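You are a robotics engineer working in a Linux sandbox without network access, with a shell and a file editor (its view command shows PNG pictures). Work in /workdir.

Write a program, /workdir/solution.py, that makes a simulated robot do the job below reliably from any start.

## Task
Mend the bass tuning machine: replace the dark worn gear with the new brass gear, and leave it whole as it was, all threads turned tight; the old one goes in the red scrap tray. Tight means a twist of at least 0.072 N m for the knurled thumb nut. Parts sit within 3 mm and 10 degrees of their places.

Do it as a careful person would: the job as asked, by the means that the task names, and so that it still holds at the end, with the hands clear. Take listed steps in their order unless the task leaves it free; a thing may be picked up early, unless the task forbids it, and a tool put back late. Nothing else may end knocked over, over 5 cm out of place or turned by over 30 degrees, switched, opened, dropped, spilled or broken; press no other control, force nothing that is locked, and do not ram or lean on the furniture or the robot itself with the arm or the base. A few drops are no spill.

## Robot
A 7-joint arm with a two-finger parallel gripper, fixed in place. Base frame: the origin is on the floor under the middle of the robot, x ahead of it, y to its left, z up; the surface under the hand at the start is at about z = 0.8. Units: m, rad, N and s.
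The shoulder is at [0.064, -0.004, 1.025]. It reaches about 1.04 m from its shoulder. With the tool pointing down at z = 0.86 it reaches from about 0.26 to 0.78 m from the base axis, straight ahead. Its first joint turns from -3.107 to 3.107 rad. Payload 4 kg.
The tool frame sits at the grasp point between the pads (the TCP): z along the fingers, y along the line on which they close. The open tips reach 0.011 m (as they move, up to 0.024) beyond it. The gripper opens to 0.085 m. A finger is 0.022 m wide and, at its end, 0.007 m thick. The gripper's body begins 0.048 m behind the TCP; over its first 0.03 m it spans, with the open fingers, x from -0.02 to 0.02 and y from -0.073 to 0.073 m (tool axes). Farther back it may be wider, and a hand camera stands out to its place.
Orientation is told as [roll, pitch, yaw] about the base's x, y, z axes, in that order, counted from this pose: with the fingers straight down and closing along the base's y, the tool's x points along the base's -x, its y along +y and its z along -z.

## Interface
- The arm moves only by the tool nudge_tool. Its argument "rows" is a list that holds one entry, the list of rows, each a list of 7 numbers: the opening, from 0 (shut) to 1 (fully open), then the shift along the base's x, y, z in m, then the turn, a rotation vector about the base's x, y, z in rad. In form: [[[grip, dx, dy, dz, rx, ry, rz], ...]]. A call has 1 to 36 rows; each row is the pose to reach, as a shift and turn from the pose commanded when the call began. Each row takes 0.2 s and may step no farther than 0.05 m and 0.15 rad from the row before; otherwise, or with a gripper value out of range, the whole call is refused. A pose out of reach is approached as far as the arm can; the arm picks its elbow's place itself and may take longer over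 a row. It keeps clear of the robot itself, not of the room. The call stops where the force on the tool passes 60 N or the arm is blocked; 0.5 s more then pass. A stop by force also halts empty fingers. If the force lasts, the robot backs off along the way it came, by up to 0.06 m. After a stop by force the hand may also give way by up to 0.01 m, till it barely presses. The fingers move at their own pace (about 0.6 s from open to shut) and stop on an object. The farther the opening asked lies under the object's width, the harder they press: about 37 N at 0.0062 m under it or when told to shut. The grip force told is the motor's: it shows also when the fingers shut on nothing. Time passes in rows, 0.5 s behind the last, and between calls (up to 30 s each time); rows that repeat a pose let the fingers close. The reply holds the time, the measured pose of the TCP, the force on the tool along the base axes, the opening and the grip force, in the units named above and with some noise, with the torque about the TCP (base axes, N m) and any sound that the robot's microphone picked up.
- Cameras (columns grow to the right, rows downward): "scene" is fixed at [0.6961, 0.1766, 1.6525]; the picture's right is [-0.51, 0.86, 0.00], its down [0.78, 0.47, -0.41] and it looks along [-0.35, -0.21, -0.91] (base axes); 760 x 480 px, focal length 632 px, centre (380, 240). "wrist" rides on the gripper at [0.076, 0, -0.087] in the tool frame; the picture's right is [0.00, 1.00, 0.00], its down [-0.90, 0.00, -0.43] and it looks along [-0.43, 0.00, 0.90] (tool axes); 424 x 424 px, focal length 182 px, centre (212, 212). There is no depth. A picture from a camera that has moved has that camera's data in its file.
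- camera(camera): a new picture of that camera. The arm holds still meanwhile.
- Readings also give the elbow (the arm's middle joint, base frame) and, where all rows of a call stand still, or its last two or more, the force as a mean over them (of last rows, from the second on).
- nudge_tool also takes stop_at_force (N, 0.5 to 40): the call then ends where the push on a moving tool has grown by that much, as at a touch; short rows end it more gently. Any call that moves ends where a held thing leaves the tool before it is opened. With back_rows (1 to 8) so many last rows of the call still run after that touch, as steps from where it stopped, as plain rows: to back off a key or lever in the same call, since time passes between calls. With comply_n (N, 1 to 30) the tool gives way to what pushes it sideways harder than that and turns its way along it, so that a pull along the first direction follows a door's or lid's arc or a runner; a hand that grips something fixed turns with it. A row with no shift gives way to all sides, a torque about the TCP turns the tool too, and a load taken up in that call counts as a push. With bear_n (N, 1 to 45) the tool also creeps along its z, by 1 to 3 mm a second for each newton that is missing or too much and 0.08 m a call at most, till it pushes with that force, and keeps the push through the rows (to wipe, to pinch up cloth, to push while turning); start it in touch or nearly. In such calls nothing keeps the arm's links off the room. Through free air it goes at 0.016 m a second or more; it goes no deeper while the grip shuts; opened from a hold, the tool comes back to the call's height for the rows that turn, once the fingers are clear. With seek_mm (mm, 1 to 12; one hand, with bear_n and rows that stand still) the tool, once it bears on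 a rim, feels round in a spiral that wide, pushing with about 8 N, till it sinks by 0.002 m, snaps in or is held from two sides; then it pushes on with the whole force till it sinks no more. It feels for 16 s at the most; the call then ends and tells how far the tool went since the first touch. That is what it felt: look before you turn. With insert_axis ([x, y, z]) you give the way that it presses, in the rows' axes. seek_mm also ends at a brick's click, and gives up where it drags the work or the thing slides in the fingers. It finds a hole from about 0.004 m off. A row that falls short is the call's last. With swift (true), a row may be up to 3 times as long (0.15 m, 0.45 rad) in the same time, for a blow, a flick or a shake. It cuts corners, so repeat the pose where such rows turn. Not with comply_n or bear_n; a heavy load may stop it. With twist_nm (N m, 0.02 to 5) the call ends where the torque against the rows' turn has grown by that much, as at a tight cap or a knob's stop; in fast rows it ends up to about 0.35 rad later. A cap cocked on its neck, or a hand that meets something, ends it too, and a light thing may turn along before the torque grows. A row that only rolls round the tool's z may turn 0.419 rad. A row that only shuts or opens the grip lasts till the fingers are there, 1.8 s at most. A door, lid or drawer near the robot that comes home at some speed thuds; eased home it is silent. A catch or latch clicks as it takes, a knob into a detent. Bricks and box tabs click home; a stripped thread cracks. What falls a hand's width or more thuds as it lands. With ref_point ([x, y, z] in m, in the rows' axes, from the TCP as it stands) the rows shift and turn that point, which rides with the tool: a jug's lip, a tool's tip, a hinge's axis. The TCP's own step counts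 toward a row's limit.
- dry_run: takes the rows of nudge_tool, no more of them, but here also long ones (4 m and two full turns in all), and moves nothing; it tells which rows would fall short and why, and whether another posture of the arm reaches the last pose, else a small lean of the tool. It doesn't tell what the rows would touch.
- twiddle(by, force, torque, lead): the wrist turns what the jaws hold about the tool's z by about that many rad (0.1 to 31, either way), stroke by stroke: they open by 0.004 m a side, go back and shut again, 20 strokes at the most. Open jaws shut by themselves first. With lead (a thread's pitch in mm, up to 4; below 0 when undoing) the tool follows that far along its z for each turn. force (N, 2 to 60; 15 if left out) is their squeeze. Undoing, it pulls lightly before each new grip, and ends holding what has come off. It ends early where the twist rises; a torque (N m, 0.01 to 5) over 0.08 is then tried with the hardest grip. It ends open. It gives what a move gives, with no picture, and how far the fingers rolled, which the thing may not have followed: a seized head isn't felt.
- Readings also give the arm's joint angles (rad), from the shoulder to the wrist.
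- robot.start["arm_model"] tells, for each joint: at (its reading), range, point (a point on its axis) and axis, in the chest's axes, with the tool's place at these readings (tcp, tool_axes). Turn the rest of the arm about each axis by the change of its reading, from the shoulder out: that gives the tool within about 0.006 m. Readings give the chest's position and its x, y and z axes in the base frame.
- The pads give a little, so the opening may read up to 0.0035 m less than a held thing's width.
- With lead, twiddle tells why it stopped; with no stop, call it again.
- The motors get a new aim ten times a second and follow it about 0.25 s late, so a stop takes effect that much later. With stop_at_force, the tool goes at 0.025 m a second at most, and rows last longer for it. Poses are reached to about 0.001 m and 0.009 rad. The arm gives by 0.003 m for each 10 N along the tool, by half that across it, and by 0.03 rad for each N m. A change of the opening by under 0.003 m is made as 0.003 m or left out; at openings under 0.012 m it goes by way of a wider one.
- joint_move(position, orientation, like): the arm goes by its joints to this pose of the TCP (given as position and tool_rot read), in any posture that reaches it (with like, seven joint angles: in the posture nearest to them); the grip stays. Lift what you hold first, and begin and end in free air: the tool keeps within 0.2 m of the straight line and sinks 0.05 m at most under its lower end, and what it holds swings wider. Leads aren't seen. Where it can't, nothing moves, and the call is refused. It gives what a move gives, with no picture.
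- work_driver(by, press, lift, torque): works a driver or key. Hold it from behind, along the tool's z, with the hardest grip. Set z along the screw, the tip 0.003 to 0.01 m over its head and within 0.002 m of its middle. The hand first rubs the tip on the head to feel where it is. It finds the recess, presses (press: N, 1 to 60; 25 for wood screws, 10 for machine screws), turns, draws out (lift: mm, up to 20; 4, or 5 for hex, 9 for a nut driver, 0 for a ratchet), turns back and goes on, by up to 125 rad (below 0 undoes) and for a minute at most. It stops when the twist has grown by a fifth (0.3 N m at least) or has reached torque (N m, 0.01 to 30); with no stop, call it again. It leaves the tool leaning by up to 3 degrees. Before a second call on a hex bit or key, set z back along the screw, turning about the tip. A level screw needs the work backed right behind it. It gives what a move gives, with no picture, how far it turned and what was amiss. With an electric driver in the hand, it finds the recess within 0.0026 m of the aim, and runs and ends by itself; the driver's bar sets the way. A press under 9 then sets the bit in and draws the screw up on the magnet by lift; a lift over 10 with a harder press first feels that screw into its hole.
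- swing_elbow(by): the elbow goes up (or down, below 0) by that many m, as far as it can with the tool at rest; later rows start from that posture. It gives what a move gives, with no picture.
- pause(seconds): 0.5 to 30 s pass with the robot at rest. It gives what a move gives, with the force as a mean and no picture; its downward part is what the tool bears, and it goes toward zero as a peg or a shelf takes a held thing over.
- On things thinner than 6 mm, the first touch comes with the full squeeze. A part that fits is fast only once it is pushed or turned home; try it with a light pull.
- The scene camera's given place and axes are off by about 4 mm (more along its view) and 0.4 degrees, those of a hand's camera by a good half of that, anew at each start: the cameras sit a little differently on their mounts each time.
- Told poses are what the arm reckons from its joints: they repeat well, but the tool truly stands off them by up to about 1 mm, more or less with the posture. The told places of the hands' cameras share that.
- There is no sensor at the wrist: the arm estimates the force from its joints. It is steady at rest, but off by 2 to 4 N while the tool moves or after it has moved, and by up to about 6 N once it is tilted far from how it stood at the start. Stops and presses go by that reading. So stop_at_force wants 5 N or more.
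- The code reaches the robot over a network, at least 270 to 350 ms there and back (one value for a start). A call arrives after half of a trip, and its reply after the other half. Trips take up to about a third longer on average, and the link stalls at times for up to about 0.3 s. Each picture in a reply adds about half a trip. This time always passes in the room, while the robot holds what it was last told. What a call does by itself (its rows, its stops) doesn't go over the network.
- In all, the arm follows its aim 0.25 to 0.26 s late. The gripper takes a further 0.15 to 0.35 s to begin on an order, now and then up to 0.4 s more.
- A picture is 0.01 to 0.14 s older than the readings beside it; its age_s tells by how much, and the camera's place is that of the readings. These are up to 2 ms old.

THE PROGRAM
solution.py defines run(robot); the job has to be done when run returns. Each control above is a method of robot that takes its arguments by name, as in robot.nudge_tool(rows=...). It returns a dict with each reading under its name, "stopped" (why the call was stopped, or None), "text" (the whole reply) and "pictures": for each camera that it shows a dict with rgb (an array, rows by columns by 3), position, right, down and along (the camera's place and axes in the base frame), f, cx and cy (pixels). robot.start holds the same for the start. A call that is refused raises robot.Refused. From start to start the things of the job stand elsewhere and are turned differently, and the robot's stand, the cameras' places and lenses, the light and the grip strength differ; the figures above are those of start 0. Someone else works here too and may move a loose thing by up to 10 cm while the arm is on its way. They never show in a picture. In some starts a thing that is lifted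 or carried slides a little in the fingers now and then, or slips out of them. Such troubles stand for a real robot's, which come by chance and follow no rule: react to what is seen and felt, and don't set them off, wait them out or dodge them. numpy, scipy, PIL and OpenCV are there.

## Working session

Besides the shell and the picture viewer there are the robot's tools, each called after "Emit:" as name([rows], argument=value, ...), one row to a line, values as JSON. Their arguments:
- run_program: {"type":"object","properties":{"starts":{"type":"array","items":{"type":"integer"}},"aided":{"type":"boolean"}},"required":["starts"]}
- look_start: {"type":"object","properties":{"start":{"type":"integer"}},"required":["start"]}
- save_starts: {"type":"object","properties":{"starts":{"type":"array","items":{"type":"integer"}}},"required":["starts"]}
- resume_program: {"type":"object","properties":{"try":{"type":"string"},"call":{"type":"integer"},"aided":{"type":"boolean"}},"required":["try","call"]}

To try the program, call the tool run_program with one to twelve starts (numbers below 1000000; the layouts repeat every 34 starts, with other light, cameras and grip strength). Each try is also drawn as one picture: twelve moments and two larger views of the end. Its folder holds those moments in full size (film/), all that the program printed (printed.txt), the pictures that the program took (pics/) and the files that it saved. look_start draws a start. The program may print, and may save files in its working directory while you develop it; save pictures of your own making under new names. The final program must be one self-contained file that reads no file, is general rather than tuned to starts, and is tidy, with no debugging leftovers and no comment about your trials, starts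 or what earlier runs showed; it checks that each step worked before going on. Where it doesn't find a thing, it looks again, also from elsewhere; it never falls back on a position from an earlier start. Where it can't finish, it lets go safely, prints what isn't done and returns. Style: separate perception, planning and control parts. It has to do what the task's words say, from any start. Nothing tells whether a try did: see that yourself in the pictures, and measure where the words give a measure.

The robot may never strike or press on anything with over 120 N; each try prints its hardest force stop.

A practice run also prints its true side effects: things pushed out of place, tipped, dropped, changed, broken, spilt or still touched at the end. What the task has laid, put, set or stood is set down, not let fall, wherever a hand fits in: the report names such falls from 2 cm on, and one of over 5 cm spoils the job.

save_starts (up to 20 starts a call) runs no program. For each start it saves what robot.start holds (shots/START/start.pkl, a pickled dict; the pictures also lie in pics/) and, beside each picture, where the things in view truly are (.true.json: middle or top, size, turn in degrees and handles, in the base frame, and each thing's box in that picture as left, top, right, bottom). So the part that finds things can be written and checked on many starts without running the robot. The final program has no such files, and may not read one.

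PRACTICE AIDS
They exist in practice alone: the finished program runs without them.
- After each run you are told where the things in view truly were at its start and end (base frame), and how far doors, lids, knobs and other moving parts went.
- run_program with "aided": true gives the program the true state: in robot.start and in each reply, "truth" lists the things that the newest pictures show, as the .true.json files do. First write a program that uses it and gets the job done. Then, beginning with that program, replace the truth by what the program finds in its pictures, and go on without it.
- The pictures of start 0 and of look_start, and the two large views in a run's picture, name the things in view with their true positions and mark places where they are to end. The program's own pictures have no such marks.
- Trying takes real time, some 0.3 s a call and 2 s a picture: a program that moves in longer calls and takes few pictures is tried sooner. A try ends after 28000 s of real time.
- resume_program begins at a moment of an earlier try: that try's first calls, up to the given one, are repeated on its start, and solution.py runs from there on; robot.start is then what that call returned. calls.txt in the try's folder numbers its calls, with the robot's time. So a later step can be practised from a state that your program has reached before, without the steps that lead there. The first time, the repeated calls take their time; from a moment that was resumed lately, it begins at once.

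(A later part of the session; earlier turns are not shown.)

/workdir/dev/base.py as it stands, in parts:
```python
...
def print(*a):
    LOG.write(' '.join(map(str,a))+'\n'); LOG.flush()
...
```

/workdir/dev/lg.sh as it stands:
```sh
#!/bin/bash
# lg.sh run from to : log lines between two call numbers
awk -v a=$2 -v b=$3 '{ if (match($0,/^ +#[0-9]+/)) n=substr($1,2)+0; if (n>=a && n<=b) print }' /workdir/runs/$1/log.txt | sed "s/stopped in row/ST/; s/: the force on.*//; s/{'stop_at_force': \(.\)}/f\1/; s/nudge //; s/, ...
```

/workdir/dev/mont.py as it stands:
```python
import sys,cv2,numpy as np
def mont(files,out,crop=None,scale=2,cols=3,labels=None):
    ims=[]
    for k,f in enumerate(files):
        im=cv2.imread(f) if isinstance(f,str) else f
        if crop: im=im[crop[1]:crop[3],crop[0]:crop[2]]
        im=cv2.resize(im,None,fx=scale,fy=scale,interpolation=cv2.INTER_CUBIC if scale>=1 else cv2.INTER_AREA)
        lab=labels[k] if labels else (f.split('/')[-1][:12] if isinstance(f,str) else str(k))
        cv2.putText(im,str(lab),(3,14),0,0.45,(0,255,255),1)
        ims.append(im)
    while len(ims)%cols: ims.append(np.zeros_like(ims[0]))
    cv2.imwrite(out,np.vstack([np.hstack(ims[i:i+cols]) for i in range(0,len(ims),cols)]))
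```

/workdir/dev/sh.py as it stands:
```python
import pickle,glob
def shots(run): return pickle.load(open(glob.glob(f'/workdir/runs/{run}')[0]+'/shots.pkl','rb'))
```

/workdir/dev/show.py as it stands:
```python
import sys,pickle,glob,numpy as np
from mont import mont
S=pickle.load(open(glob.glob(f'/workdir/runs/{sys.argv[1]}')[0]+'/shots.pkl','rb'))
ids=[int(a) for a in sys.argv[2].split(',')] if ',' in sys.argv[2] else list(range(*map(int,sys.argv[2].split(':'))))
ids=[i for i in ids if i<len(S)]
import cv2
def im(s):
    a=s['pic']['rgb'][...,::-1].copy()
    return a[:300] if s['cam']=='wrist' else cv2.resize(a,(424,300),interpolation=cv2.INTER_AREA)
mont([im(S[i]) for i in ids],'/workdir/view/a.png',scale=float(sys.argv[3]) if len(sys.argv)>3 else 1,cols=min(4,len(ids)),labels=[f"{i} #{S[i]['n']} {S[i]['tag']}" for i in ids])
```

Emit:
run_program(starts=[0,1,2,4,5,6,10,11], aided=true)

```text
start 0: the program ran to its end; ended at 582 s after 205 calls; force stops 0; side effects: none; picture: runs/025_start0/film.png
truly, at the start (base frame, m): new brass gear middle [0.499, -0.084, 0.805], turned 79.0 degrees; white thrust washer middle [0.565, -0.03, 0.856], turned -90.0 degrees; knurled thumb nut middle [0.565, -0.03, 0.864], turned -90.0 degrees; dark worn gear middle [0.565, -0.03, 0.848], turned -90.0 degrees; scrap top [0.572, 0.146, 0.804], turned -122.0 degrees; third tuning peg middle [0.648, 0.067, 0.833], turned to -0.0 degrees (shut 0.0, open 360.0); second tuning peg middle [0.648, 0.101, 0.833], turned to -0.0 degrees (shut 0.0, open 360.0); red scrap tray middle [0.572, 0.146, 0.81], turned -122.0 degrees; first tuning peg middle [0.648, 0.135, 0.833], turned to -0.0 degrees (shut 0.0, open 360.0); black test probe middle [0.695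, -0.07, 0.806], turned -90.0 degrees; red test probe middle [0.695, -0.15, 0.806], turned -90.0 degrees; nine volt battery middle [0.648, -0.25, 0.808], turned 180.0 degrees
truly, at the end (base frame, m): new brass gear middle [0.565, -0.03, 0.849], turned 90.0 degrees; knurled thumb nut middle [0.454, 0.001, 0.805], turned 54.0 degrees; dark worn gear middle [0.574, 0.149, 0.808], turned -89.0 degrees; scrap top [0.572, 0.146, 0.804], turned -122.0 degrees; third tuning peg middle [0.648, 0.067, 0.833], turned to -0.0 degrees (shut 0.0, open 360.0); red scrap tray middle [0.572, 0.146, 0.81], turned -122.0 degrees; second tuning peg middle [0.648, 0.101, 0.833], turned to -0.0 degrees (shut 0.0, open 360.0); first tuning peg middle [0.648, 0.135, 0.833], turned to -0.0 degrees (shut 0.0, open 360.0); black test probe middle [0.695, -0.07, 0.806], turned -90.0 degrees; red test probe middle [0.695, -0.15, 0.806], turned -90.0 degrees; nine volt battery middle [0.648, -0.25, 0.808], turned 180.0 degrees
truly, parts that move: third tuning peg turns from 0 (shut) to 360 (open) degrees: -0 at the start, -0 to -0 on the way, -0 at the end; second tuning peg turns from 0 (shut) to 360 (open) degrees: -0 at the start, -0 to -0 on the way, -0 at the end; first tuning peg turns from 0 (shut) to 360 (open) degrees: -0 at the start, -0 to -0 on the way, -0 at the end; third string post turns from 0 (shut) to 360 (open) degrees: -0 at the start, -0 to -0 on the way, -0 at the end; sixth string post turns from 0 (shut) to 360 (open) degrees: 0 at the start, 0 to 0 on the way, 0 at the end; fifth string post turns from 0 (shut) to 360 (open) degrees: 0 at the start, 0 to 0 on the way, 0 at the end; sixth tuning peg turns from 0 (shut) to 360 (open) degrees: 0 at the start, 0 to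 0 on the way, 0 at the end; fifth tuning peg turns from 0 (shut) to 360 (open) degrees: 0 at the start, 0 to 0 on the way, 0 at the end
Stopped: the washer is nowhere to be seen. Not done: fit the washer; fit the thumb nut and turn it tight.

start 1: the program ran to its end; ended at 697 s after 250 calls; force stops 0; side effects: none; picture: runs/025_start1/film.png
truly, at the start (base frame, m): new brass gear middle [0.611, -0.179, 0.805], turned -172.0 degrees; white thrust washer middle [0.615, -0.08, 0.856], turned -90.0 degrees; knurled thumb nut middle [0.615, -0.08, 0.864], turned -90.0 degrees; dark worn gear middle [0.615, -0.08, 0.848], turned -90.0 degrees; scrap top [0.478, -0.061, 0.804], turned 78.0 degrees; red scrap tray middle [0.478, -0.061, 0.81], turned 78.0 degrees; second tuning peg middle [0.698, 0.051, 0.833], turned to -0.0 degrees (shut 0.0, open 360.0); first tuning peg middle [0.698, 0.085, 0.833], turned to -0.0 degrees (shut 0.0, open 360.0); third tuning peg middle [0.698, 0.017, 0.833], turned to -0.0 degrees (shut 0.0, open 360.0); cork-faced neck rest middle [0.75, 0.2, 0.818], turned -90.0 degrees; fifth tuning peg middle [0.802, 0.051, 0.833], turned to 0.0 degrees (shut 0.0, open 360.0); fourth tuning peg middle [0.802, 0.085, 0.833], turned to 0.0 degrees (shut 0.0, open 360.0)
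truly, at the end (base frame, m): new brass gear middle [0.615, -0.08, 0.848], turned 180.0 degrees; white thrust washer middle [0.57, -0.053, 0.809], turned -178.0 degrees; knurled thumb nut middle [0.535, -0.19, 0.805], turned -93.0 degrees; dark worn gear middle [0.479, -0.062, 0.808], turned -90.0 degrees; scrap top [0.478, -0.061, 0.804], turned 78.0 degrees; red scrap tray middle [0.478, -0.061, 0.81], turned 78.0 degrees; third tuning peg middle [0.698, 0.017, 0.833], turned to -0.0 degrees (shut 0.0, open 360.0); second tuning peg middle [0.698, 0.051, 0.833], turned to -0.0 degrees (shut 0.0, open 360.0); first tuning peg middle [0.698, 0.085, 0.833], turned to -0.0 degrees (shut 0.0, open 360.0); black test probe middle [0.745, -0.12, 0.806], turned -90.0 degrees; red test probe middle [0.745, -0.2, 0.806], turned -90.0 degrees; nine volt battery middle [0.698, -0.3, 0.808], turned 180.0 degrees; sixth tuning peg middle [0.802, 0.017, 0.833], turned to 0.0 degrees (shut 0.0, open 360.0); fifth tuning peg middle [0.802, 0.051, 0.833], turned to 0.0 degrees (shut 0.0, open 360.0); fourth tuning peg middle [0.802, 0.085, 0.833], turned to 0.0 degrees (shut 0.0, open 360.0); cork-faced neck rest middle [0.75, 0.2, 0.818], turned -90.0 degrees
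truly, parts that move: second tuning peg turns from 0 (shut) to 360 (open) degrees: -0 at the start, -0 to -0 on the way, -0 at the end; first tuning peg turns from 0 (shut) to 360 (open) degrees: -0 at the start, -0 to -0 on the way, -0 at the end; third tuning peg turns from 0 (shut) to 360 (open) degrees: -0 at the start, -0 to -0 on the way, -0 at the end; fifth tuning peg turns from 0 (shut) to 360 (open) degrees: 0 at the start, 0 to 0 on the way, 0 at the end; fourth tuning peg turns from 0 (shut) to 360 (open) degrees: 0 at the start, 0 to 0 on the way, 0 at the end; sixth tuning peg turns from 0 (shut) to 360 (open) degrees: 0 at the start, 0 to 0 on the way, 0 at the end; third string post turns from 0 (shut) to 360 (open) degrees: -0 at the start, -0 to -0 on the way, -0 at the end; sixth string post turns from 0 (shut) to 360 (open) degrees: 0 at the start, 0 to 0 on the way, 0 at the end
Stopped: the washer is nowhere to be seen. Not done: fit the washer; fit the thumb nut and turn it tight.

start 2: the program ran to its end; ended at 597 s after 89 calls; force stops 0; side effects: none; picture: runs/025_start2/film.png
truly, at the start (base frame, m): new brass gear middle [0.312, -0.448, 0.805], turned -62.0 degrees; knurled thumb nut middle [0.378, -0.491, 0.864], turned -135.0 degrees; dark worn gear middle [0.378, -0.491, 0.848], turned -135.0 degrees; scrap top [0.554, -0.437, 0.804], turned -171.0 degrees
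truly, at the end (base frame, m): new brass gear middle [0.312, -0.448, 0.805], turned -62.0 degrees; white thrust washer middle [0.379, -0.491, 0.856], turned -130.0 degrees; knurled thumb nut middle [0.33, -0.42, 0.808], turned 67.0 degrees; dark worn gear middle [0.378, -0.492, 0.849], turned -134.0 degrees; scrap top [0.554, -0.437, 0.804], turned -171.0 degrees; third tuning peg middle [0.506, -0.482, 0.833], turned to -0.0 degrees (shut 0.0, open 360.0); second tuning peg middle [0.53, -0.458, 0.833], turned to -0.0 degrees (shut 0.0, open 360.0); first tuning peg middle [0.554, -0.434, 0.833], turned to -0.0 degrees (shut 0.0, open 360.0); red scrap tray middle [0.554, -0.437, 0.81], turned -171.0 degrees; black test probe middle [0.442, -0.612, 0.806], turned -135.0 degrees; red test probe middle [0.386, -0.668, 0.806], turned -135.0 degrees; nine volt battery middle [0.282, -0.706, 0.808], turned 135.0 degrees; sixth tuning peg middle [0.579, -0.555, 0.833], turned to 0.0 degrees (shut 0.0, open 360.0); fifth tuning peg middle [0.603, -0.531, 0.833], turned to 0.0 degrees (shut 0.0, open 360.0); fourth tuning peg middle [0.627, -0.507, 0.833], turned to 0.0 degrees (shut 0.0, open 360.0); cork-faced neck rest middle [0.672, -0.389, 0.818], turned -135.0 degrees
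truly, parts that move: third tuning peg turns from 0 (shut) to 360 (open) degrees: -0 at the start, -0 to -0 on the way, -0 at the end; second tuning peg turns from 0 (shut) to 360 (open) degrees: -0 at the start, -0 to -0 on the way, -0 at the end; first tuning peg turns from 0 (shut) to 360 (open) degrees: -0 at the start, -0 to -0 on the way, -0 at the end; sixth tuning peg turns from 0 (shut) to 360 (open) degrees: 0 at the start, 0 to 0 on the way, 0 at the end; fifth tuning peg turns from 0 (shut) to 360 (open) degrees: 0 at the start, 0 to 0 on the way, 0 at the end; fourth tuning peg turns from 0 (shut) to 360 (open) degrees: 0 at the start, 0 to 0 on the way, 0 at the end; first string post turns from 0 (shut) to 360 (open) degrees: -0 at the start, -0 to -0 on the way, -0 at the end; sixth string post turns from 0 (shut) to 360 (open) degrees: 0 at the start, 0 to 0 on the way, 0 at the end
Stopped: the hand finds no room round the thumb nut. Not done: take off the thumb nut; take off the washer; put the worn gear in the scrap tray; fit the brass gear; fit the washer; fit the thumb nut and turn it tight.

start 4: the program ran to its end; ended at 906 s after 275 calls; force stops 0; side effects: none; picture: runs/025_start4/film.png
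truly, at the start (base frame, m): new brass gear middle [0.665, -0.245, 0.805], turned 84.0 degrees; white thrust washer middle [0.715, 0.02, 0.856], turned -90.0 degrees; knurled thumb nut middle [0.715, 0.02, 0.864], turned -90.0 degrees; dark worn gear middle [0.715, 0.02, 0.848], turned -90.0 degrees; scrap top [0.793, 0.174, 0.804], turned -103.0 degrees
truly, at the end (base frame, m): new brass gear middle [0.715, 0.02, 0.848], turned 90.0 degrees; white thrust washer middle [0.715, 0.019, 0.856], turned 93.0 degrees; knurled thumb nut middle [0.715, 0.02, 0.864], turned 153.0 degrees; dark worn gear middle [0.77, 0.15, 0.808], turned -89.0 degrees; red scrap tray middle [0.793, 0.174, 0.81], turned -103.0 degrees; black test probe middle [0.845, -0.02, 0.806], turned -90.0 degrees; red test probe middle [0.845, -0.1, 0.806], turned -90.0 degrees; nine volt battery middle [0.798, -0.2, 0.808], turned 180.0 degrees; cork-faced neck rest middle [0.85, 0.3, 0.818], turned -90.0 degrees
truly, parts that move: third tuning peg turns from 0 (shut) to 360 (open) degrees: -0 at the start, -0 to -0 on the way, -0 at the end; second tuning peg turns from 0 (shut) to 360 (open) degrees: -0 at the start, -0 to -0 on the way, -0 at the end; sixth tuning peg turns from 0 (shut) to 360 (open) degrees: 0 at the start, 0 to 0 on the way, 0 at the end; first tuning peg turns from 0 (shut) to 360 (open) degrees: -0 at the start, -0 to -0 on the way, -0 at the end; fifth tuning peg turns from 0 (shut) to 360 (open) degrees: 0 at the start, 0 to 0 on the way, 0 at the end; fourth tuning peg turns from 0 (shut) to 360 (open) degrees: 0 at the start, 0 to 0 on the way, 0 at the end; third string post turns from 0 (shut) to 360 (open) degrees: -0 at the start, -0 to -0 on the way,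 -0 at the end; second string post turns from 0 (shut) to 360 (open) degrees: -0 at the start, -0 to -0 on the way, -0 at the end
Done: the brass gear is in, the nut is tight and the worn gear lies in the tray.

start 5: the program ran to its end; ended at 682 s after 231 calls; force stops 0; side effects: none; picture: runs/025_start5/film.png
truly, at the start (base frame, m): new brass gear middle [0.622, -0.285, 0.805], turned 32.0 degrees; knurled thumb nut middle [0.715, -0.13, 0.864], turned -90.0 degrees; dark worn gear middle [0.715, -0.13, 0.848], turned -90.0 degrees; scrap top [0.708, 0.068, 0.804], turned -108.0 degrees; red scrap tray middle [0.708, 0.068, 0.81], turned -108.0 degrees
truly, at the end (base frame, m): new brass gear middle [0.622, -0.285, 0.805], turned 32.0 degrees; white thrust washer middle [0.615, -0.05, 0.803], turned 117.0 degrees; knurled thumb nut middle [0.605, -0.13, 0.805], turned -92.0 degrees; dark worn gear middle [0.715, -0.108, 0.847], turned -90.0 degrees; scrap top [0.708, 0.068, 0.804], turned -108.0 degrees; third tuning peg middle [0.798, -0.033, 0.833], turned to -0.0 degrees (shut 0.0, open 360.0); red scrap tray middle [0.708, 0.068, 0.81], turned -108.0 degrees; second tuning peg middle [0.798, 0.001, 0.833], turned to -0.0 degrees (shut 0.0, open 360.0); first tuning peg middle [0.798, 0.035, 0.833], turned to -0.0 degrees (shut 0.0, open 360.0); black test probe middle [0.846, -0.164, 0.806], turned -95.0 degrees; red test probe middle [0.845, -0.25, 0.806], turned -90.0 degrees; nine volt battery middle [0.798, -0.35, 0.808], turned 180.0 degrees; sixth tuning peg middle [0.902, -0.033, 0.833], turned to 0.0 degrees (shut 0.0, open 360.0); cork-faced neck rest middle [0.85, 0.15, 0.818], turned -90.0 degrees
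truly, parts that move: third tuning peg turns from 0 (shut) to 360 (open) degrees: -0 at the start, -0 to -0 on the way, -0 at the end; second tuning peg turns from 0 (shut) to 360 (open) degrees: -0 at the start, -0 to -0 on the way, -0 at the end; first tuning peg turns from 0 (shut) to 360 (open) degrees: -0 at the start, -0 to -0 on the way, -0 at the end; sixth tuning peg turns from 0 (shut) to 360 (open) degrees: 0 at the start, 0 to 0 on the way, 0 at the end; fifth tuning peg turns from 0 (shut) to 360 (open) degrees: 0 at the start, 0 to 0 on the way, 0 at the end; fourth tuning peg turns from 0 (shut) to 360 (open) degrees: 0 at the start, 0 to 0 on the way, 0 at the end; first string post turns from 0 (shut) to 360 (open) degrees: -0 at the start, -0 to -0 on the way, -0 at the end; sixth string post turns from 0 (shut) to 360 (open) degrees: 0 at the start, 0 to 0 on the way, 0 at the end
Stopped: the worn gear keeps getting away. Not done: put the worn gear in the scrap tray; fit the brass gear; fit the washer; fit the thumb nut and turn it tight.

start 6: the program ran to its end; ended at 761 s after 288 calls; force stops 0; side effects: none; picture: runs/025_start6/film.png
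truly, at the start (base frame, m): new brass gear middle [0.739, -0.255, 0.805], turned -97.0 degrees; knurled thumb nut middle [0.665, -0.08, 0.864], turned -90.0 degrees; dark worn gear middle [0.665, -0.08, 0.848], turned -90.0 degrees; scrap top [0.669, 0.192, 0.804], turned -99.0 degrees; third tuning peg middle [0.748, 0.017, 0.833], turned to -0.0 degrees (shut 0.0, open 360.0); second tuning peg middle [0.748, 0.051, 0.833], turned to -0.0 degrees (shut 0.0, open 360.0); first tuning peg middle [0.748, 0.085, 0.833], turned to -0.0 degrees (shut 0.0, open 360.0); black test probe middle [0.795, -0.12, 0.806], turned -90.0 degrees; nine volt battery middle [0.748, -0.3, 0.808], turned 180.0 degrees; red test probe middle [0.795, -0.2, 0.806], turned -90.0 degrees; red scrap tray middle [0.669, 0.192, 0.81], turned -99.0 degrees
truly, at the end (base frame, m): new brass gear middle [0.665, -0.08, 0.849], turned 89.0 degrees; white thrust washer middle [0.665, -0.08, 0.856], turned -60.0 degrees; dark worn gear middle [0.67, 0.186, 0.808], turned -90.0 degrees; scrap top [0.669, 0.192, 0.804], turned -99.0 degrees; third tuning peg middle [0.748, 0.017, 0.833], turned to -0.0 degrees (shut 0.0, open 360.0); second tuning peg middle [0.748, 0.051, 0.833], turned to -0.0 degrees (shut 0.0, open 360.0); first tuning peg middle [0.748, 0.085, 0.833], turned to -0.0 degrees (shut 0.0, open 360.0); black test probe middle [0.795, -0.12, 0.806], turned -90.0 degrees; red test probe middle [0.795, -0.2, 0.806], turned -90.0 degrees; red scrap tray middle [0.669, 0.192, 0.81], turned -99.0 degrees; nine volt battery middle [0.748, -0.3, 0.808], turned 180.0 degrees; sixth tuning peg middle [0.852, 0.017, 0.833], turned to 0.0 degrees (shut 0.0, open 360.0); fifth tuning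 peg middle [0.852, 0.051, 0.833], turned to 0.0 degrees (shut 0.0, open 360.0); fourth tuning peg middle [0.852, 0.085, 0.833], turned to 0.0 degrees (shut 0.0, open 360.0); cork-faced neck rest middle [0.8, 0.2, 0.818], turned -90.0 degrees
truly, parts that move: third tuning peg turns from 0 (shut) to 360 (open) degrees: -0 at the start, -0 to -0 on the way, -0 at the end; second tuning peg turns from 0 (shut) to 360 (open) degrees: -0 at the start, -0 to -0 on the way, -0 at the end; first tuning peg turns from 0 (shut) to 360 (open) degrees: -0 at the start, -0 to -0 on the way, -0 at the end; sixth tuning peg turns from 0 (shut) to 360 (open) degrees: 0 at the start, 0 to 0 on the way, 0 at the end; fifth tuning peg turns from 0 (shut) to 360 (open) degrees: 0 at the start, 0 to 0 on the way, 0 at the end; fourth tuning peg turns from 0 (shut) to 360 (open) degrees: 0 at the start, 0 to 0 on the way, 0 at the end; third string post turns from 0 (shut) to 360 (open) degrees: -0 at the start, -0 to -0 on the way, -0 at the end; sixth string post turns from 0 (shut) to 360 (open) degrees: 0 at the start, 0 to 0 on the way, 0 at the end
Stopped: the thumb nut is nowhere to be seen. Not done: fit the thumb nut and turn it tight.

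start 10: the program ran to its end; ended at 797 s after 296 calls; force stops 0; side effects: none; picture: runs/025_start10/film.png
truly, at the start (base frame, m): new brass gear middle [0.801, -0.297, 0.805], turned -9.0 degrees; white thrust washer middle [0.715, -0.13, 0.856], turned -90.0 degrees; knurled thumb nut middle [0.715, -0.13, 0.864], turned -90.0 degrees; dark worn gear middle [0.715, -0.13, 0.848], turned -90.0 degrees; scrap top [0.729, 0.075, 0.804], turned -80.0 degrees
truly, at the end (base frame, m): new brass gear middle [0.715, -0.13, 0.849], turned -180.0 degrees; white thrust washer middle [0.715, -0.13, 0.856], turned -25.0 degrees; knurled thumb nut middle [0.669, -0.103, 0.808], turned 89.0 degrees; dark worn gear middle [0.73, 0.072, 0.808], turned -88.0 degrees; scrap top [0.729, 0.075, 0.804], turned -80.0 degrees; third tuning peg middle [0.798, -0.033, 0.833], turned to -0.0 degrees (shut 0.0, open 360.0); second tuning peg middle [0.798, 0.001, 0.833], turned to -0.0 degrees (shut 0.0, open 360.0); red scrap tray middle [0.729, 0.075, 0.81], turned -80.0 degrees; first tuning peg middle [0.798, 0.035, 0.833], turned to -0.0 degrees (shut 0.0, open 360.0); black test probe middle [0.845, -0.17, 0.806], turned -90.0 degrees; red test probe middle [0.845, -0.25, 0.806], turned -90.0 degrees; nine volt battery middle [0.798, -0.35, 0.808], turned 180.0 degrees; cork-faced neck rest middle [0.85, 0.15, 0.818], turned -90.0 degrees
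truly, parts that move: third tuning peg turns from 0 (shut) to 360 (open) degrees: -0 at the start, -0 to -0 on the way, -0 at the end; second tuning peg turns from 0 (shut) to 360 (open) degrees: -0 at the start, -0 to -0 on the way, -0 at the end; first tuning peg turns from 0 (shut) to 360 (open) degrees: -0 at the start, -0 to -0 on the way, -0 at the end; sixth tuning peg turns from 0 (shut) to 360 (open) degrees: 0 at the start, 0 to 0 on the way, 0 at the end; fifth tuning peg turns from 0 (shut) to 360 (open) degrees: 0 at the start, 0 to 0 on the way, 0 at the end; fourth tuning peg turns from 0 (shut) to 360 (open) degrees: 0 at the start, 0 to 0 on the way, 0 at the end; first string post turns from 0 (shut) to 360 (open) degrees: -0 at the start, -0 to -0 on the way, -0 at the end; sixth string post turns from 0 (shut) to 360 (open) degrees: 0 at the start, 0 to 0 on the way, 0 at the end
Stopped: the thumb nut is nowhere to be seen. Not done: fit the thumb nut and turn it tight.

start 11: the program ran to its end; ended at 361 s after 90 calls; force stops 0; side effects: none; picture: runs/025_start11/film.png
truly, at the start (base frame, m): new brass gear middle [0.646, 0.3, 0.805], turned 114.0 degrees; knurled thumb nut middle [0.562, 0.379, 0.864], turned -45.0 degrees; dark worn gear middle [0.562, 0.379, 0.848], turned -45.0 degrees; scrap top [0.436, 0.506, 0.804], turned -30.0 degrees; red scrap tray middle [0.436, 0.506, 0.81], turned -30.0 degrees; first tuning peg middle [0.504, 0.554, 0.833], turned to -0.0 degrees (shut 0.0, open 360.0); second tuning peg middle [0.528, 0.53, 0.833], turned to -0.0 degrees (shut 0.0, open 360.0); third tuning peg middle [0.552, 0.506, 0.833], turned to -0.0 degrees (shut 0.0, open 360.0); cork-faced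 neck rest middle [0.459, 0.672, 0.818], turned -45.0 degrees
truly, at the end (base frame, m): new brass gear middle [0.646, 0.3, 0.805], turned 114.0 degrees; white thrust washer middle [0.562, 0.379, 0.856], turned -44.0 degrees; knurled thumb nut middle [0.537, 0.346, 0.807], turned -3.0 degrees; dark worn gear middle [0.562, 0.379, 0.849], turned -45.0 degrees; scrap top [0.436, 0.506, 0.804], turned -30.0 degrees; third tuning peg middle [0.552, 0.506, 0.833], turned to -0.0 degrees (shut 0.0, open 360.0); red scrap tray middle [0.436, 0.506, 0.81], turned -30.0 degrees; second tuning peg middle [0.528, 0.53, 0.833], turned to -0.0 degrees (shut 0.0, open 360.0); first tuning peg middle [0.504, 0.554, 0.833], turned to -0.0 degrees (shut 0.0, open 360.0); black test probe middle [0.682, 0.442, 0.806], turned -45.0 degrees; red test probe middle [0.739, 0.386, 0.806], turned -45.0 degrees; nine volt battery middle [0.776, 0.282, 0.808], turned -135.0 degrees; sixth tuning peg middle [0.625, 0.579, 0.833], turned to 0.0 degrees (shut 0.0, open 360.0); fifth tuning peg middle [0.601, 0.603, 0.833], turned to 0.0 degrees (shut 0.0, open 360.0); fourth tuning peg middle [0.577, 0.627, 0.833], turned to 0.0 degrees (shut 0.0, open 360.0); cork-faced neck rest middle [0.459, 0.672, 0.818], turned -45.0 degrees
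truly, parts that move: first tuning peg turns from 0 (shut) to 360 (open) degrees: -0 at the start, -0 to -0 on the way, -0 at the end; second tuning peg turns from 0 (shut) to 360 (open) degrees: -0 at the start, -0 to -0 on the way, -0 at the end; third tuning peg turns from 0 (shut) to 360 (open) degrees: -0 at the start, -0 to -0 on the way, -0 at the end; sixth tuning peg turns from 0 (shut) to 360 (open) degrees: 0 at the start, 0 to 0 on the way, 0 at the end; fifth tuning peg turns from 0 (shut) to 360 (open) degrees: 0 at the start, 0 to 0 on the way, 0 at the end; fourth tuning peg turns from 0 (shut) to 360 (open) degrees: 0 at the start, 0 to 0 on the way, 0 at the end; third string post turns from 0 (shut) to 360 (open) degrees: -0 at the start, -0 to -0 on the way, -0 at the end; first string post turns from 0 (shut) to 360 (open) degrees: -0 at the start, -0 to -0 on the way, -0 at the end
Stopped: the thumb nut could not be picked up. Not done: take off the thumb nut; take off the washer; put the worn gear in the scrap tray; fit the brass gear; fit the washer; fit the thumb nut and turn it tight.
```

```bash
cd /workdir/dev; python slips.py 025 | cut -c5-
```

```text
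start0 #119 REAL fit washer at [-149  -40   52] lands [-150  -40    3] -81/0 feel 0.0535 looks 1 picks 1 
start0 #142 inj fit washer at [-49  -4 105] lands [-72 -17   3] -64/0 feel 0.0538 looks 1 picks 1 
start0 #167 inj fit washer at [-19   0 104] lands ? feel 0.0535 looks 5 picks 0 FAIL
start1 #116 inj fit new at [-46  -7 105] lands [-51 -27   4] -173/180 feel 0.0442 looks 2 picks 2 
start1 #159 inj fit new at [-48  -9 105] lands [-52 -16   4] -179/180 feel 0.0443 looks 1 picks 1 
start1 #183 inj fit new at [  0   1 102] lands [-1  0 48] 179/180 feel 0.0532 looks 0 picks 0 
start1 #210 inj fit washer at [-41   5 105] lands [-46  27   9] -178/90 feel 0.0531 looks 6 picks 0 FAIL
start10 #51 inj tak washer at [ 0  0 85] lands [-186    0   83] -90/0 feel 0.0593 looks 0 picks 0 
start10 #71 REAL tak washer at [-99  81 105] lands [-110   59    3] -33/0 feel 0.0534 looks 2 picks 2 
start10 #120 inj tak old at [-1  0 96] lands [-61 205  92] -88/0 feel 0.0532 looks 0 picks 0 
start10 #138 inj tak old at [  0   2 105] lands [-61 205  92] -88/0 feel 0.0532 looks 0 picks 0 
start10 #229 inj fit washer at [  1   0 100] lands [ 0  0 56] -25/0 feel 0.0594 looks 0 picks 0 
start10 #258 inj fit nut at [ -8   0 104] lands [-46  27   8] 89/90 feel 0.0592 looks 6 picks 0 FAIL
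start11 #33 inj tak nut at [-36  -1 105] lands [-40  -5   7] -3/24 feel 0.0594 looks 6 picks 6 FAIL
start2 #35 inj tak nut at [-59  -4 106] lands [-56  -3   5] -32/0 feel 0.0592 looks 1 picks 1 
start2 #53 inj tak nut at [-49  -4  30] lands [-84  17   8] 67/90 feel 0.0725 looks 1 picks 1 FAIL
start4 #33 inj tak nut at [-37   1 106] lands [-114   -8    8] -55/90 feel 0.0591 looks 7 picks 1 
start4 #88 inj tak washer at [  0   0 100] lands [-186    0   83] -89/0 feel 0.0591 looks 0 picks 0 
start4 #150 inj fit new at [  1   0 101] lands [ 0  1 49] 90/0 feel 0.0532 looks 0 picks 0 
start4 #178 inj fit washer at [  0   0 103] lands [-17 101   3] -30/180 feel 0.0532 looks 1 picks 1 
start4 #202 inj fit washer at [-19   1 104] lands [-85 -28   3] 78/0 feel 0.0531 looks 1 picks 1 
start5 #51 inj tak washer at [  0   0 101] lands [-42  37   3] 51/180 feel 0.0594 looks 0 picks 0 
start5 #69 inj tak washer at [-38  -2 105] lands [-42  37   3] 51/180 feel 0.0533 looks 1 picks 1 
start5 #89 inj tak washer at [-49  37  26] lands [ 73 -27   3] 36/180 feel 0.0673 looks 1 picks 1 
start5 #146 inj tak old at [ -7  27 106] lands [ 0 22 47] -90/0 feel 0.0513 looks 0 picks 0 FAIL
start6 #33 inj tak nut at [-24  -1 105] lands [-107  -77    5] 111/0 feel 0.0594 looks 1 picks 1 
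start6 #137 inj fit new at [-47  11 105] lands [-51 -16   5] 87/0 feel 0.0444 looks 2 picks 2 
start6 #184 inj fit new at [ 0  0 93] lands [ 0  0 49] 89/0 feel 0.0531 looks 0 picks 0 
start6 #214 inj fit washer at [ 0  0 98] lands [ 0  0 56] -60/0 feel 0.0594 looks 0 picks 0 
start6 #244 inj fit nut at [ -1   0 104] lands [-453    0 -746] -179/90 feel 0.0593 looks 9 picks 0 FAIL
```

```bash
cd /workdir/dev; ./lg.sh 025_start2 45 89 170 | cut -c1-170 | grep -v "spot_\|SHOT" | head -70
```

```text
    #45  t 296.0 [0.3419,-0.4602,0.9057] [-0.002,-0.05,2.374] F [-0.7,0.6,-0.2] w 0.0289 0.1   
    #46  t 297.2 [0.3418,-0.4601,0.8653] [-0.002,-0.052,2.374] F [-1.1,0.2,1.9] w 0.0289 0.0   
    #47 f5 t 300.3 [0.3413,-0.4593,0.8467] [-0.002,-0.052,2.374] F [-0.9,0.6,1.0] w 0.0289 0.1   
>>> still_there [thumb nut S([ 0.3359 -0.4543] 0.8007 0 1.00 FL) 0.0030]
  = measure_ring S([ 0.3362 -0.4548] 0.8007 0 0.99 FL)
  = still_there True
    #49 f5 t 304.6 [0.3406,-0.4593,0.8244] [0.0,-0.047,2.374] F [0.1,0.4,1.5] w 0.0289 0.0  ST 14
    #50 f5 t 306.2 [0.3406,-0.4593,0.8243] [0.002,-0.044,2.374] F [0.2,0.3,1.5] w 0.0289 0.1  ST 3
    #51  t 307.4 [0.3406,-0.4593,0.8256] [0.0,-0.049,2.381] F [-0.4,0.7,-1.0] w 0.0289 0.2   
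    #52  t 309.5 [0.3401,-0.4584,0.8254] [0.0,-0.049,2.381] F [-0.1,0.1,-0.9] w 0.0167 31.9   
  = pick_up [G(P([ 0.3404 -0.4586  0.8264] 2.38 [0.03 0.04]) False) S([ 0.3359 -0.4543] 0.8007 0 1.00 FL)]
>> park [thumb nut -0.0500]
    #53  t 312.8 [0.3407,-0.4591,0.8299] [0.0,-0.047,2.381] F [-1.7,0.5,-1.8] w 0.0165 31.8  INJ the held thing left the tool 
!! park Dropped()
>> after_drop [thumb nut]
    #54 pause {'seconds': 1.5} t 315.1 [0.3407,-0.4591,0.8298] [0.0,-0.047,2.381] F [-1.6,0.4,-1.9] w 0.0165 31.3   
>>> feel_stack []
    #55  t 317.6 [0.3414,-0.4599,0.8653] [0.0,-0.047,2.381] F [-1.1,1.0,-1.0] w 0.0165 31.6   
    #56  t 318.8 [0.3435,-0.461,0.9063] [0.0,-0.047,2.381] F [-1.4,-0.4,-1.1] w 0.0165 31.7   
    #57  t 320.1 [0.3788,-0.4912,0.9042] [0.0,-0.007,2.354] F [-1.3,0.6,-0.4] w 0.0165 31.1   
    #58  t 321.7 [0.3784,-0.4914,0.905] [-0.002,-0.005,2.355] F [-1.0,0.1,-0.2] w 0.0165 19.8   
    #59 f5 t 324.0 [0.378,-0.4907,0.8969] [-0.002,-0.005,2.355] F [-0.4,0.0,1.7] w 0.0165 20.3  ST 7
    #60 f5 t 325.5 [0.3781,-0.4908,0.8969] [-0.002,-0.005,2.355] F [-0.4,0.1,1.5] w 0.0165 19.7  ST 3
  = feel_stack 0.0725
>> take_from_post [thumb nut]
>>> feel_stack []
    #61  t 326.9 [0.3781,-0.4912,0.9052] [0.0,-0.003,2.355] F [-0.2,-0.5,-0.9] w 0.0165 19.8   
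    #62  t 328.0 [0.3778,-0.4921,0.9053] [0.002,0.003,2.354] F [0.3,-0.1,-0.3] w 0.0165 19.7   
    #63  t 329.6 [0.3779,-0.4922,0.9055] [0.002,0.003,2.354] F [0.4,-0.1,-0.3] w 0.0165 19.5   
    #64 f5 t 332.0 [0.3778,-0.4918,0.8968] [0.002,0.003,2.356] F [-0.5,0.0,1.3] w 0.0165 19.7  ST 7
    #65 f5 t 333.5 [0.3778,-0.4918,0.8968] [0.002,0.003,2.354] F [-0.6,0.2,1.0] w 0.0165 20.0  ST 4
  = feel_stack 0.0724
    #66  t 334.7 [0.3774,-0.4911,0.9006] [0.0,-0.003,2.356] F [-0.4,-0.5,-1.6] w 0.0165 19.9   
    #67  t 336.7 [0.3774,-0.4914,0.9006] [-0.001,-0.003,2.355] F [-0.5,-0.4,-1.4] w 0.0289 0.1   
    #68 f5 t 339.2 [0.3778,-0.4915,0.8875] [-0.001,-0.003,2.355] F [-0.7,0.4,1.2] w 0.0289 0.1   
>>> undo_nut [P([ 0.378  -0.4914  0.8873] 8.64 [0. 0.])]
    #69 twidd {'by': -25.0,'lead': -0.8,'force': 20} t 386.8 [0.3783,-0.4914,0.8881] [0.005,0.002,-2.86] F [-1.0,0.9,-0.6] w 0.0116 0.0 -6.981 it turns too hard,or the st
    #70  t 387.8 [0.3783,-0.4914,0.8881] [0.005,0.002,-2.86] F [-1.0,0.9,-0.5] w 0.0116 0.1   
    #71 twidd {'by': -25.0,'lead': -0.8,'force': 20} t 425.1 [0.3784,-0.4911,0.8886] [0.014,-0.007,-2.957] F [-0.6,-0.4,-0.2] w 0.0116 0.1 -2.81 it turns too hard,or the 
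    #72  t 426.1 [0.3784,-0.4915,0.8886] [0.004,-0.002,-2.957] F [-0.9,-0.5,0.1] w 0.0116 0.0   
    #73 twidd {'by': -25.0,'lead': -0.8,'force': 20} t 494.4 [0.3785,-0.4918,0.8885] [0.005,0.0,1.958] F [-0.9,0.3,0.7] w 0.0116 0.1 -4.381 it turns too hard,or the strok
    #74  t 495.5 [0.3785,-0.4918,0.8885] [0.005,0.0,1.958] F [-0.8,0.3,0.7] w 0.0116 0.0   
    #75 twidd {'by': -25.0,'lead': -0.8,'force': 20} t 571.2 [0.3644,-0.4992,0.8847] [-0.002,0.016,0.707] F [0.3,0.0,0.9] w 0.0 26.0 -7.697 the grip shut on nothing 
!! undo_nut Dropped()
!! take_from_post Dropped()
>> after_drop [thumb nut]
    #76 pause {'seconds': 1.5} t 573.5 [0.3644,-0.4992,0.8847] [-0.002,0.016,0.707] F [0.2,0.0,1.0] w 0.0 26.1   
    #77  t 575.8 [0.3644,-0.4992,0.8847] [-0.002,0.016,0.707] F [0.4,-0.1,0.9] w 0.0289 0.1   
>>> feel_stack []
    #78  t 577.6 [0.3645,-0.4988,0.906] [-0.002,0.016,0.707] F [-0.4,0.2,-1.4] w 0.0289 0.0   
    #79  t 580.9 [0.3778,-0.4909,0.9049] [0.002,0.002,2.356] F [-1.1,-1.4,-0.8] w 0.0289 0.1   
    #80  t 583.0 [0.378,-0.4908,0.9048] [0.002,0.002,2.355] F [-1.1,-1.5,-0.8] w 0.0119 0.0   
    #81 f5 t 586.4 [0.3773,-0.4911,0.8834] [0.002,0.002,2.355] F [0.4,0.8,1.4] w 0.0119 0.0  ST 13
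    #82 f5 t 587.9 [0.3773,-0.4911,0.8834] [0.002,0.002,2.355] F [0.2,0.8,1.2] w 0.0119 0.3  ST 3
  = feel_stack 0.0590
>> pick_up [thumb nut]
>>> find_loose [thumb nut]
>>>> close_in_on [thumb nut [ 0.3644 -0.4992]]
    #83  t 589.8 [0.3781,-0.4909,0.9057] [0.002,0.002,2.355] F [0.1,-0.3,-1.8] w 0.0119 0.2   
    #84  t 591.3 [0.3247,-0.4343,0.9063] [0.002,0.0,2.117] F [-0.3,0.1,-0.6] w 0.0119 0.0   
    #86  t 593.3 [0.2892,-0.3577,0.9055] [-0.004,0.001,2.14] F [0.0,-0.5,0.7] w 0.0119 0.1   
  = close_in_on [S([ 0.3312 -0.4207] 0.8007 155 0.98 ON)]
  = find_loose [S([ 0.3312 -0.4207] 0.8007 155 0.98 ON)]
  = plan_grasp None
!! pick_up Failure('the hand finds no room round the thumb nut')
!! take_off Failure('the hand finds no room round the thumb nut')
> stand_clear []
    #88  t 596.1 [0.2718,-0.385,1.0208] [0.0,-0.004,2.072] F [-1.6,0.5,-0.8] w 0.0848 0.2   
JOINTS [0.7 1.3 0.9 2.9]
```

```bash
cd /workdir/dev; ./lg.sh 025_start11 41 56 170 | cut -c1-170 ; ./lg.sh 025_start0 167 200 170 | grep SHOT | cut -c1-30 | tr '\n' ' '
```

```text
    #41  t 289.3 [0.4764,0.3051,0.9056] [0.0,0.005,-2.505] F [0.3,2.0,0.6] w 0.012 0.0   
    #42 SHOT6 wrist old[0.562,0.379,0.849]/-45/0 new[0.646,0.3,0.805]/114/0 washer[0.562,0.379,0.856]/-44/0 nut[0.537,0.346,0.807]/-3/24 tray[0.436,0.506,0.81]/-30/0
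  = spot_rings [S([0.5364 0.344 ] 0.8000 0 1.00 FL)]
  = spot_standing []
  = measure_ring S([0.5361 0.344 ] 0.8000 0 1.00 FL)
  = close_in_on [S([0.5361 0.344 ] 0.8000 0 1.00 FL)]
  = find_loose [S([0.5361 0.344 ] 0.8000 0 1.00 FL)]
  = plan_grasp G(P([0.5307 0.3374 0.8266] 4.03 [ 0.12 -0.09]) False)
    #43  t 291.4 [0.5274,0.333,0.904] [-0.003,0.148,-2.253] F [0.1,1.4,1.2] w 0.0289 0.1   
    #44  t 292.6 [0.5271,0.333,0.866] [-0.003,0.152,-2.257] F [0.6,2.0,0.9] w 0.0289 0.0   
    #45 f5 t 295.6 [0.5293,0.3343,0.846] [-0.003,0.152,-2.257] F [-0.7,1.6,1.9] w 0.0289 0.1   
>>> still_there [thumb nut S([0.5361 0.344 ] 0.8000 0 1.00 FL) 0.0030]
    #46 SHOT7 wrist old[0.562,0.379,0.849]/-45/0 new[0.646,0.3,0.805]/114/0 washer[0.562,0.379,0.856]/-44/0 nut[0.537,0.346,0.807]/-3/24 tray[0.436,0.506,0.81]/-30/0
  = spot_rings []
  = still_there False
>>> find_loose [thumb nut]
>>>> close_in_on [thumb nut [0.5361 0.344 ]]
    #47  t 298.5 [0.526,0.3304,0.8808] [-0.003,0.152,-2.257] F [0.7,2.4,1.1] w 0.0289 0.1   
    #48  t 299.6 [0.5227,0.3283,0.9051] [-0.003,0.152,-2.257] F [0.1,0.4,0.4] w 0.0289 0.0   
    #49  t 301.0 [0.4745,0.2991,0.9057] [0.0,0.005,-2.517] F [-0.2,2.0,0.0] w 0.0289 0.0   
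    #50 SHOT8 wrist old[0.562,0.379,0.849]/-45/0 new[0.646,0.3,0.805]/114/0 washer[0.562,0.379,0.856]/-44/0 nut[0.537,0.346,0.807]/-3/24 tray[0.436,0.506,0.81]/-30/0
  = spot_rings [S([0.5361 0.344 ] 0.8000 0 1.00 FL)]
  = spot_standing []
  = measure_ring S([0.5362 0.344 ] 0.8000 0 1.00 FL)
  = close_in_on [S([0.5362 0.344 ] 0.8000 0 1.00 FL)]
  = find_loose [S([0.5362 0.344 ] 0.8000 0 1.00 FL)]
  = plan_grasp G(P([0.5309 0.3373 0.8266] 4.03 [ 0.12 -0.09]) False)
    #51  t 303.1 [0.5272,0.3329,0.9045] [0.004,0.148,-2.257] F [0.0,1.6,1.0] w 0.0289 0.1   
    #52  t 304.3 [0.5271,0.3328,0.8661] [0.004,0.15,-2.258] F [0.8,3.3,0.4] w 0.0289 0.1   
    #53 f5 t 307.3 [0.5288,0.3352,0.8465] [0.004,0.15,-2.258] F [0.3,2.5,0.8] w 0.0289 0.1   
>>> still_there [thumb nut S([0.5362 0.344 ] 0.8000 0 1.00 FL) 0.0050]
    #54 SHOT9 wrist old[0.562,0.379,0.849]/-45/0 new[0.646,0.3,0.805]/114/0 washer[0.562,0.379,0.856]/-44/0 nut[0.537,0.346,0.807]/-3/24 tray[0.436,0.506,0.81]/-30/0
  = spot_rings []
  = still_there False
>>> find_loose [thumb nut]
>>>> close_in_on [thumb nut [0.5362 0.344 ]]
    #55  t 310.2 [0.5261,0.3312,0.8814] [0.006,0.152,-2.259] F [0.6,2.4,-0.6] w 0.0289 0.1   
    #56  t 311.2 [0.5234,0.3283,0.9051] [0.006,0.152,-2.259] F [0.4,1.1,0.3] w 0.0289 0.0   
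    #176 SHOT26 wrist     #177 SHOT27 scene old[0.57     #179 SHOT28 wrist old[0.57     #181 SHOT29 wrist old[0.57     #183 SHOT30 wrist old[0.57     #184 SHOT31 scene old[0.57     #186 SHOT32 wrist old[0.57     #188 SHOT33 wrist old[0.57     #190 SHOT34 wrist old[0.57     #191 SHOT35 scene old[0.57     #193 SHOT36 wrist old[0.57     #194 SHOT37 scene old[0.57     #196 SHOT38 wrist old[0.57     #197 SHOT39 scene old[0.57     #199 SHOT40 wrist old[0.57     #200 SHOT41 scene old[0.57 
```

```bash
cd /workdir/dev; python show.py 025_start0 26,28,30,34,36,38,40,42 1; cp ../view/a.png ../view/b.png; python - <<'EOF'
from sh import shots
import cv2
S=shots('025_start0'); cv2.imwrite('/workdir/view/c.png',S[35]['pic']['rgb'][...,::-1])
print([ (i,s['truth'].get('white thrust washer',{}).get('centre')) for i,s in enumerate(S) if i>22 and 'white thrust washer' in s['truth']])
EOF
```

```text
[(23, [0.493, -0.047, 0.803]), (24, [0.493, -0.046, 0.803]), (25, [0.525, -0.03, 0.883])]
```

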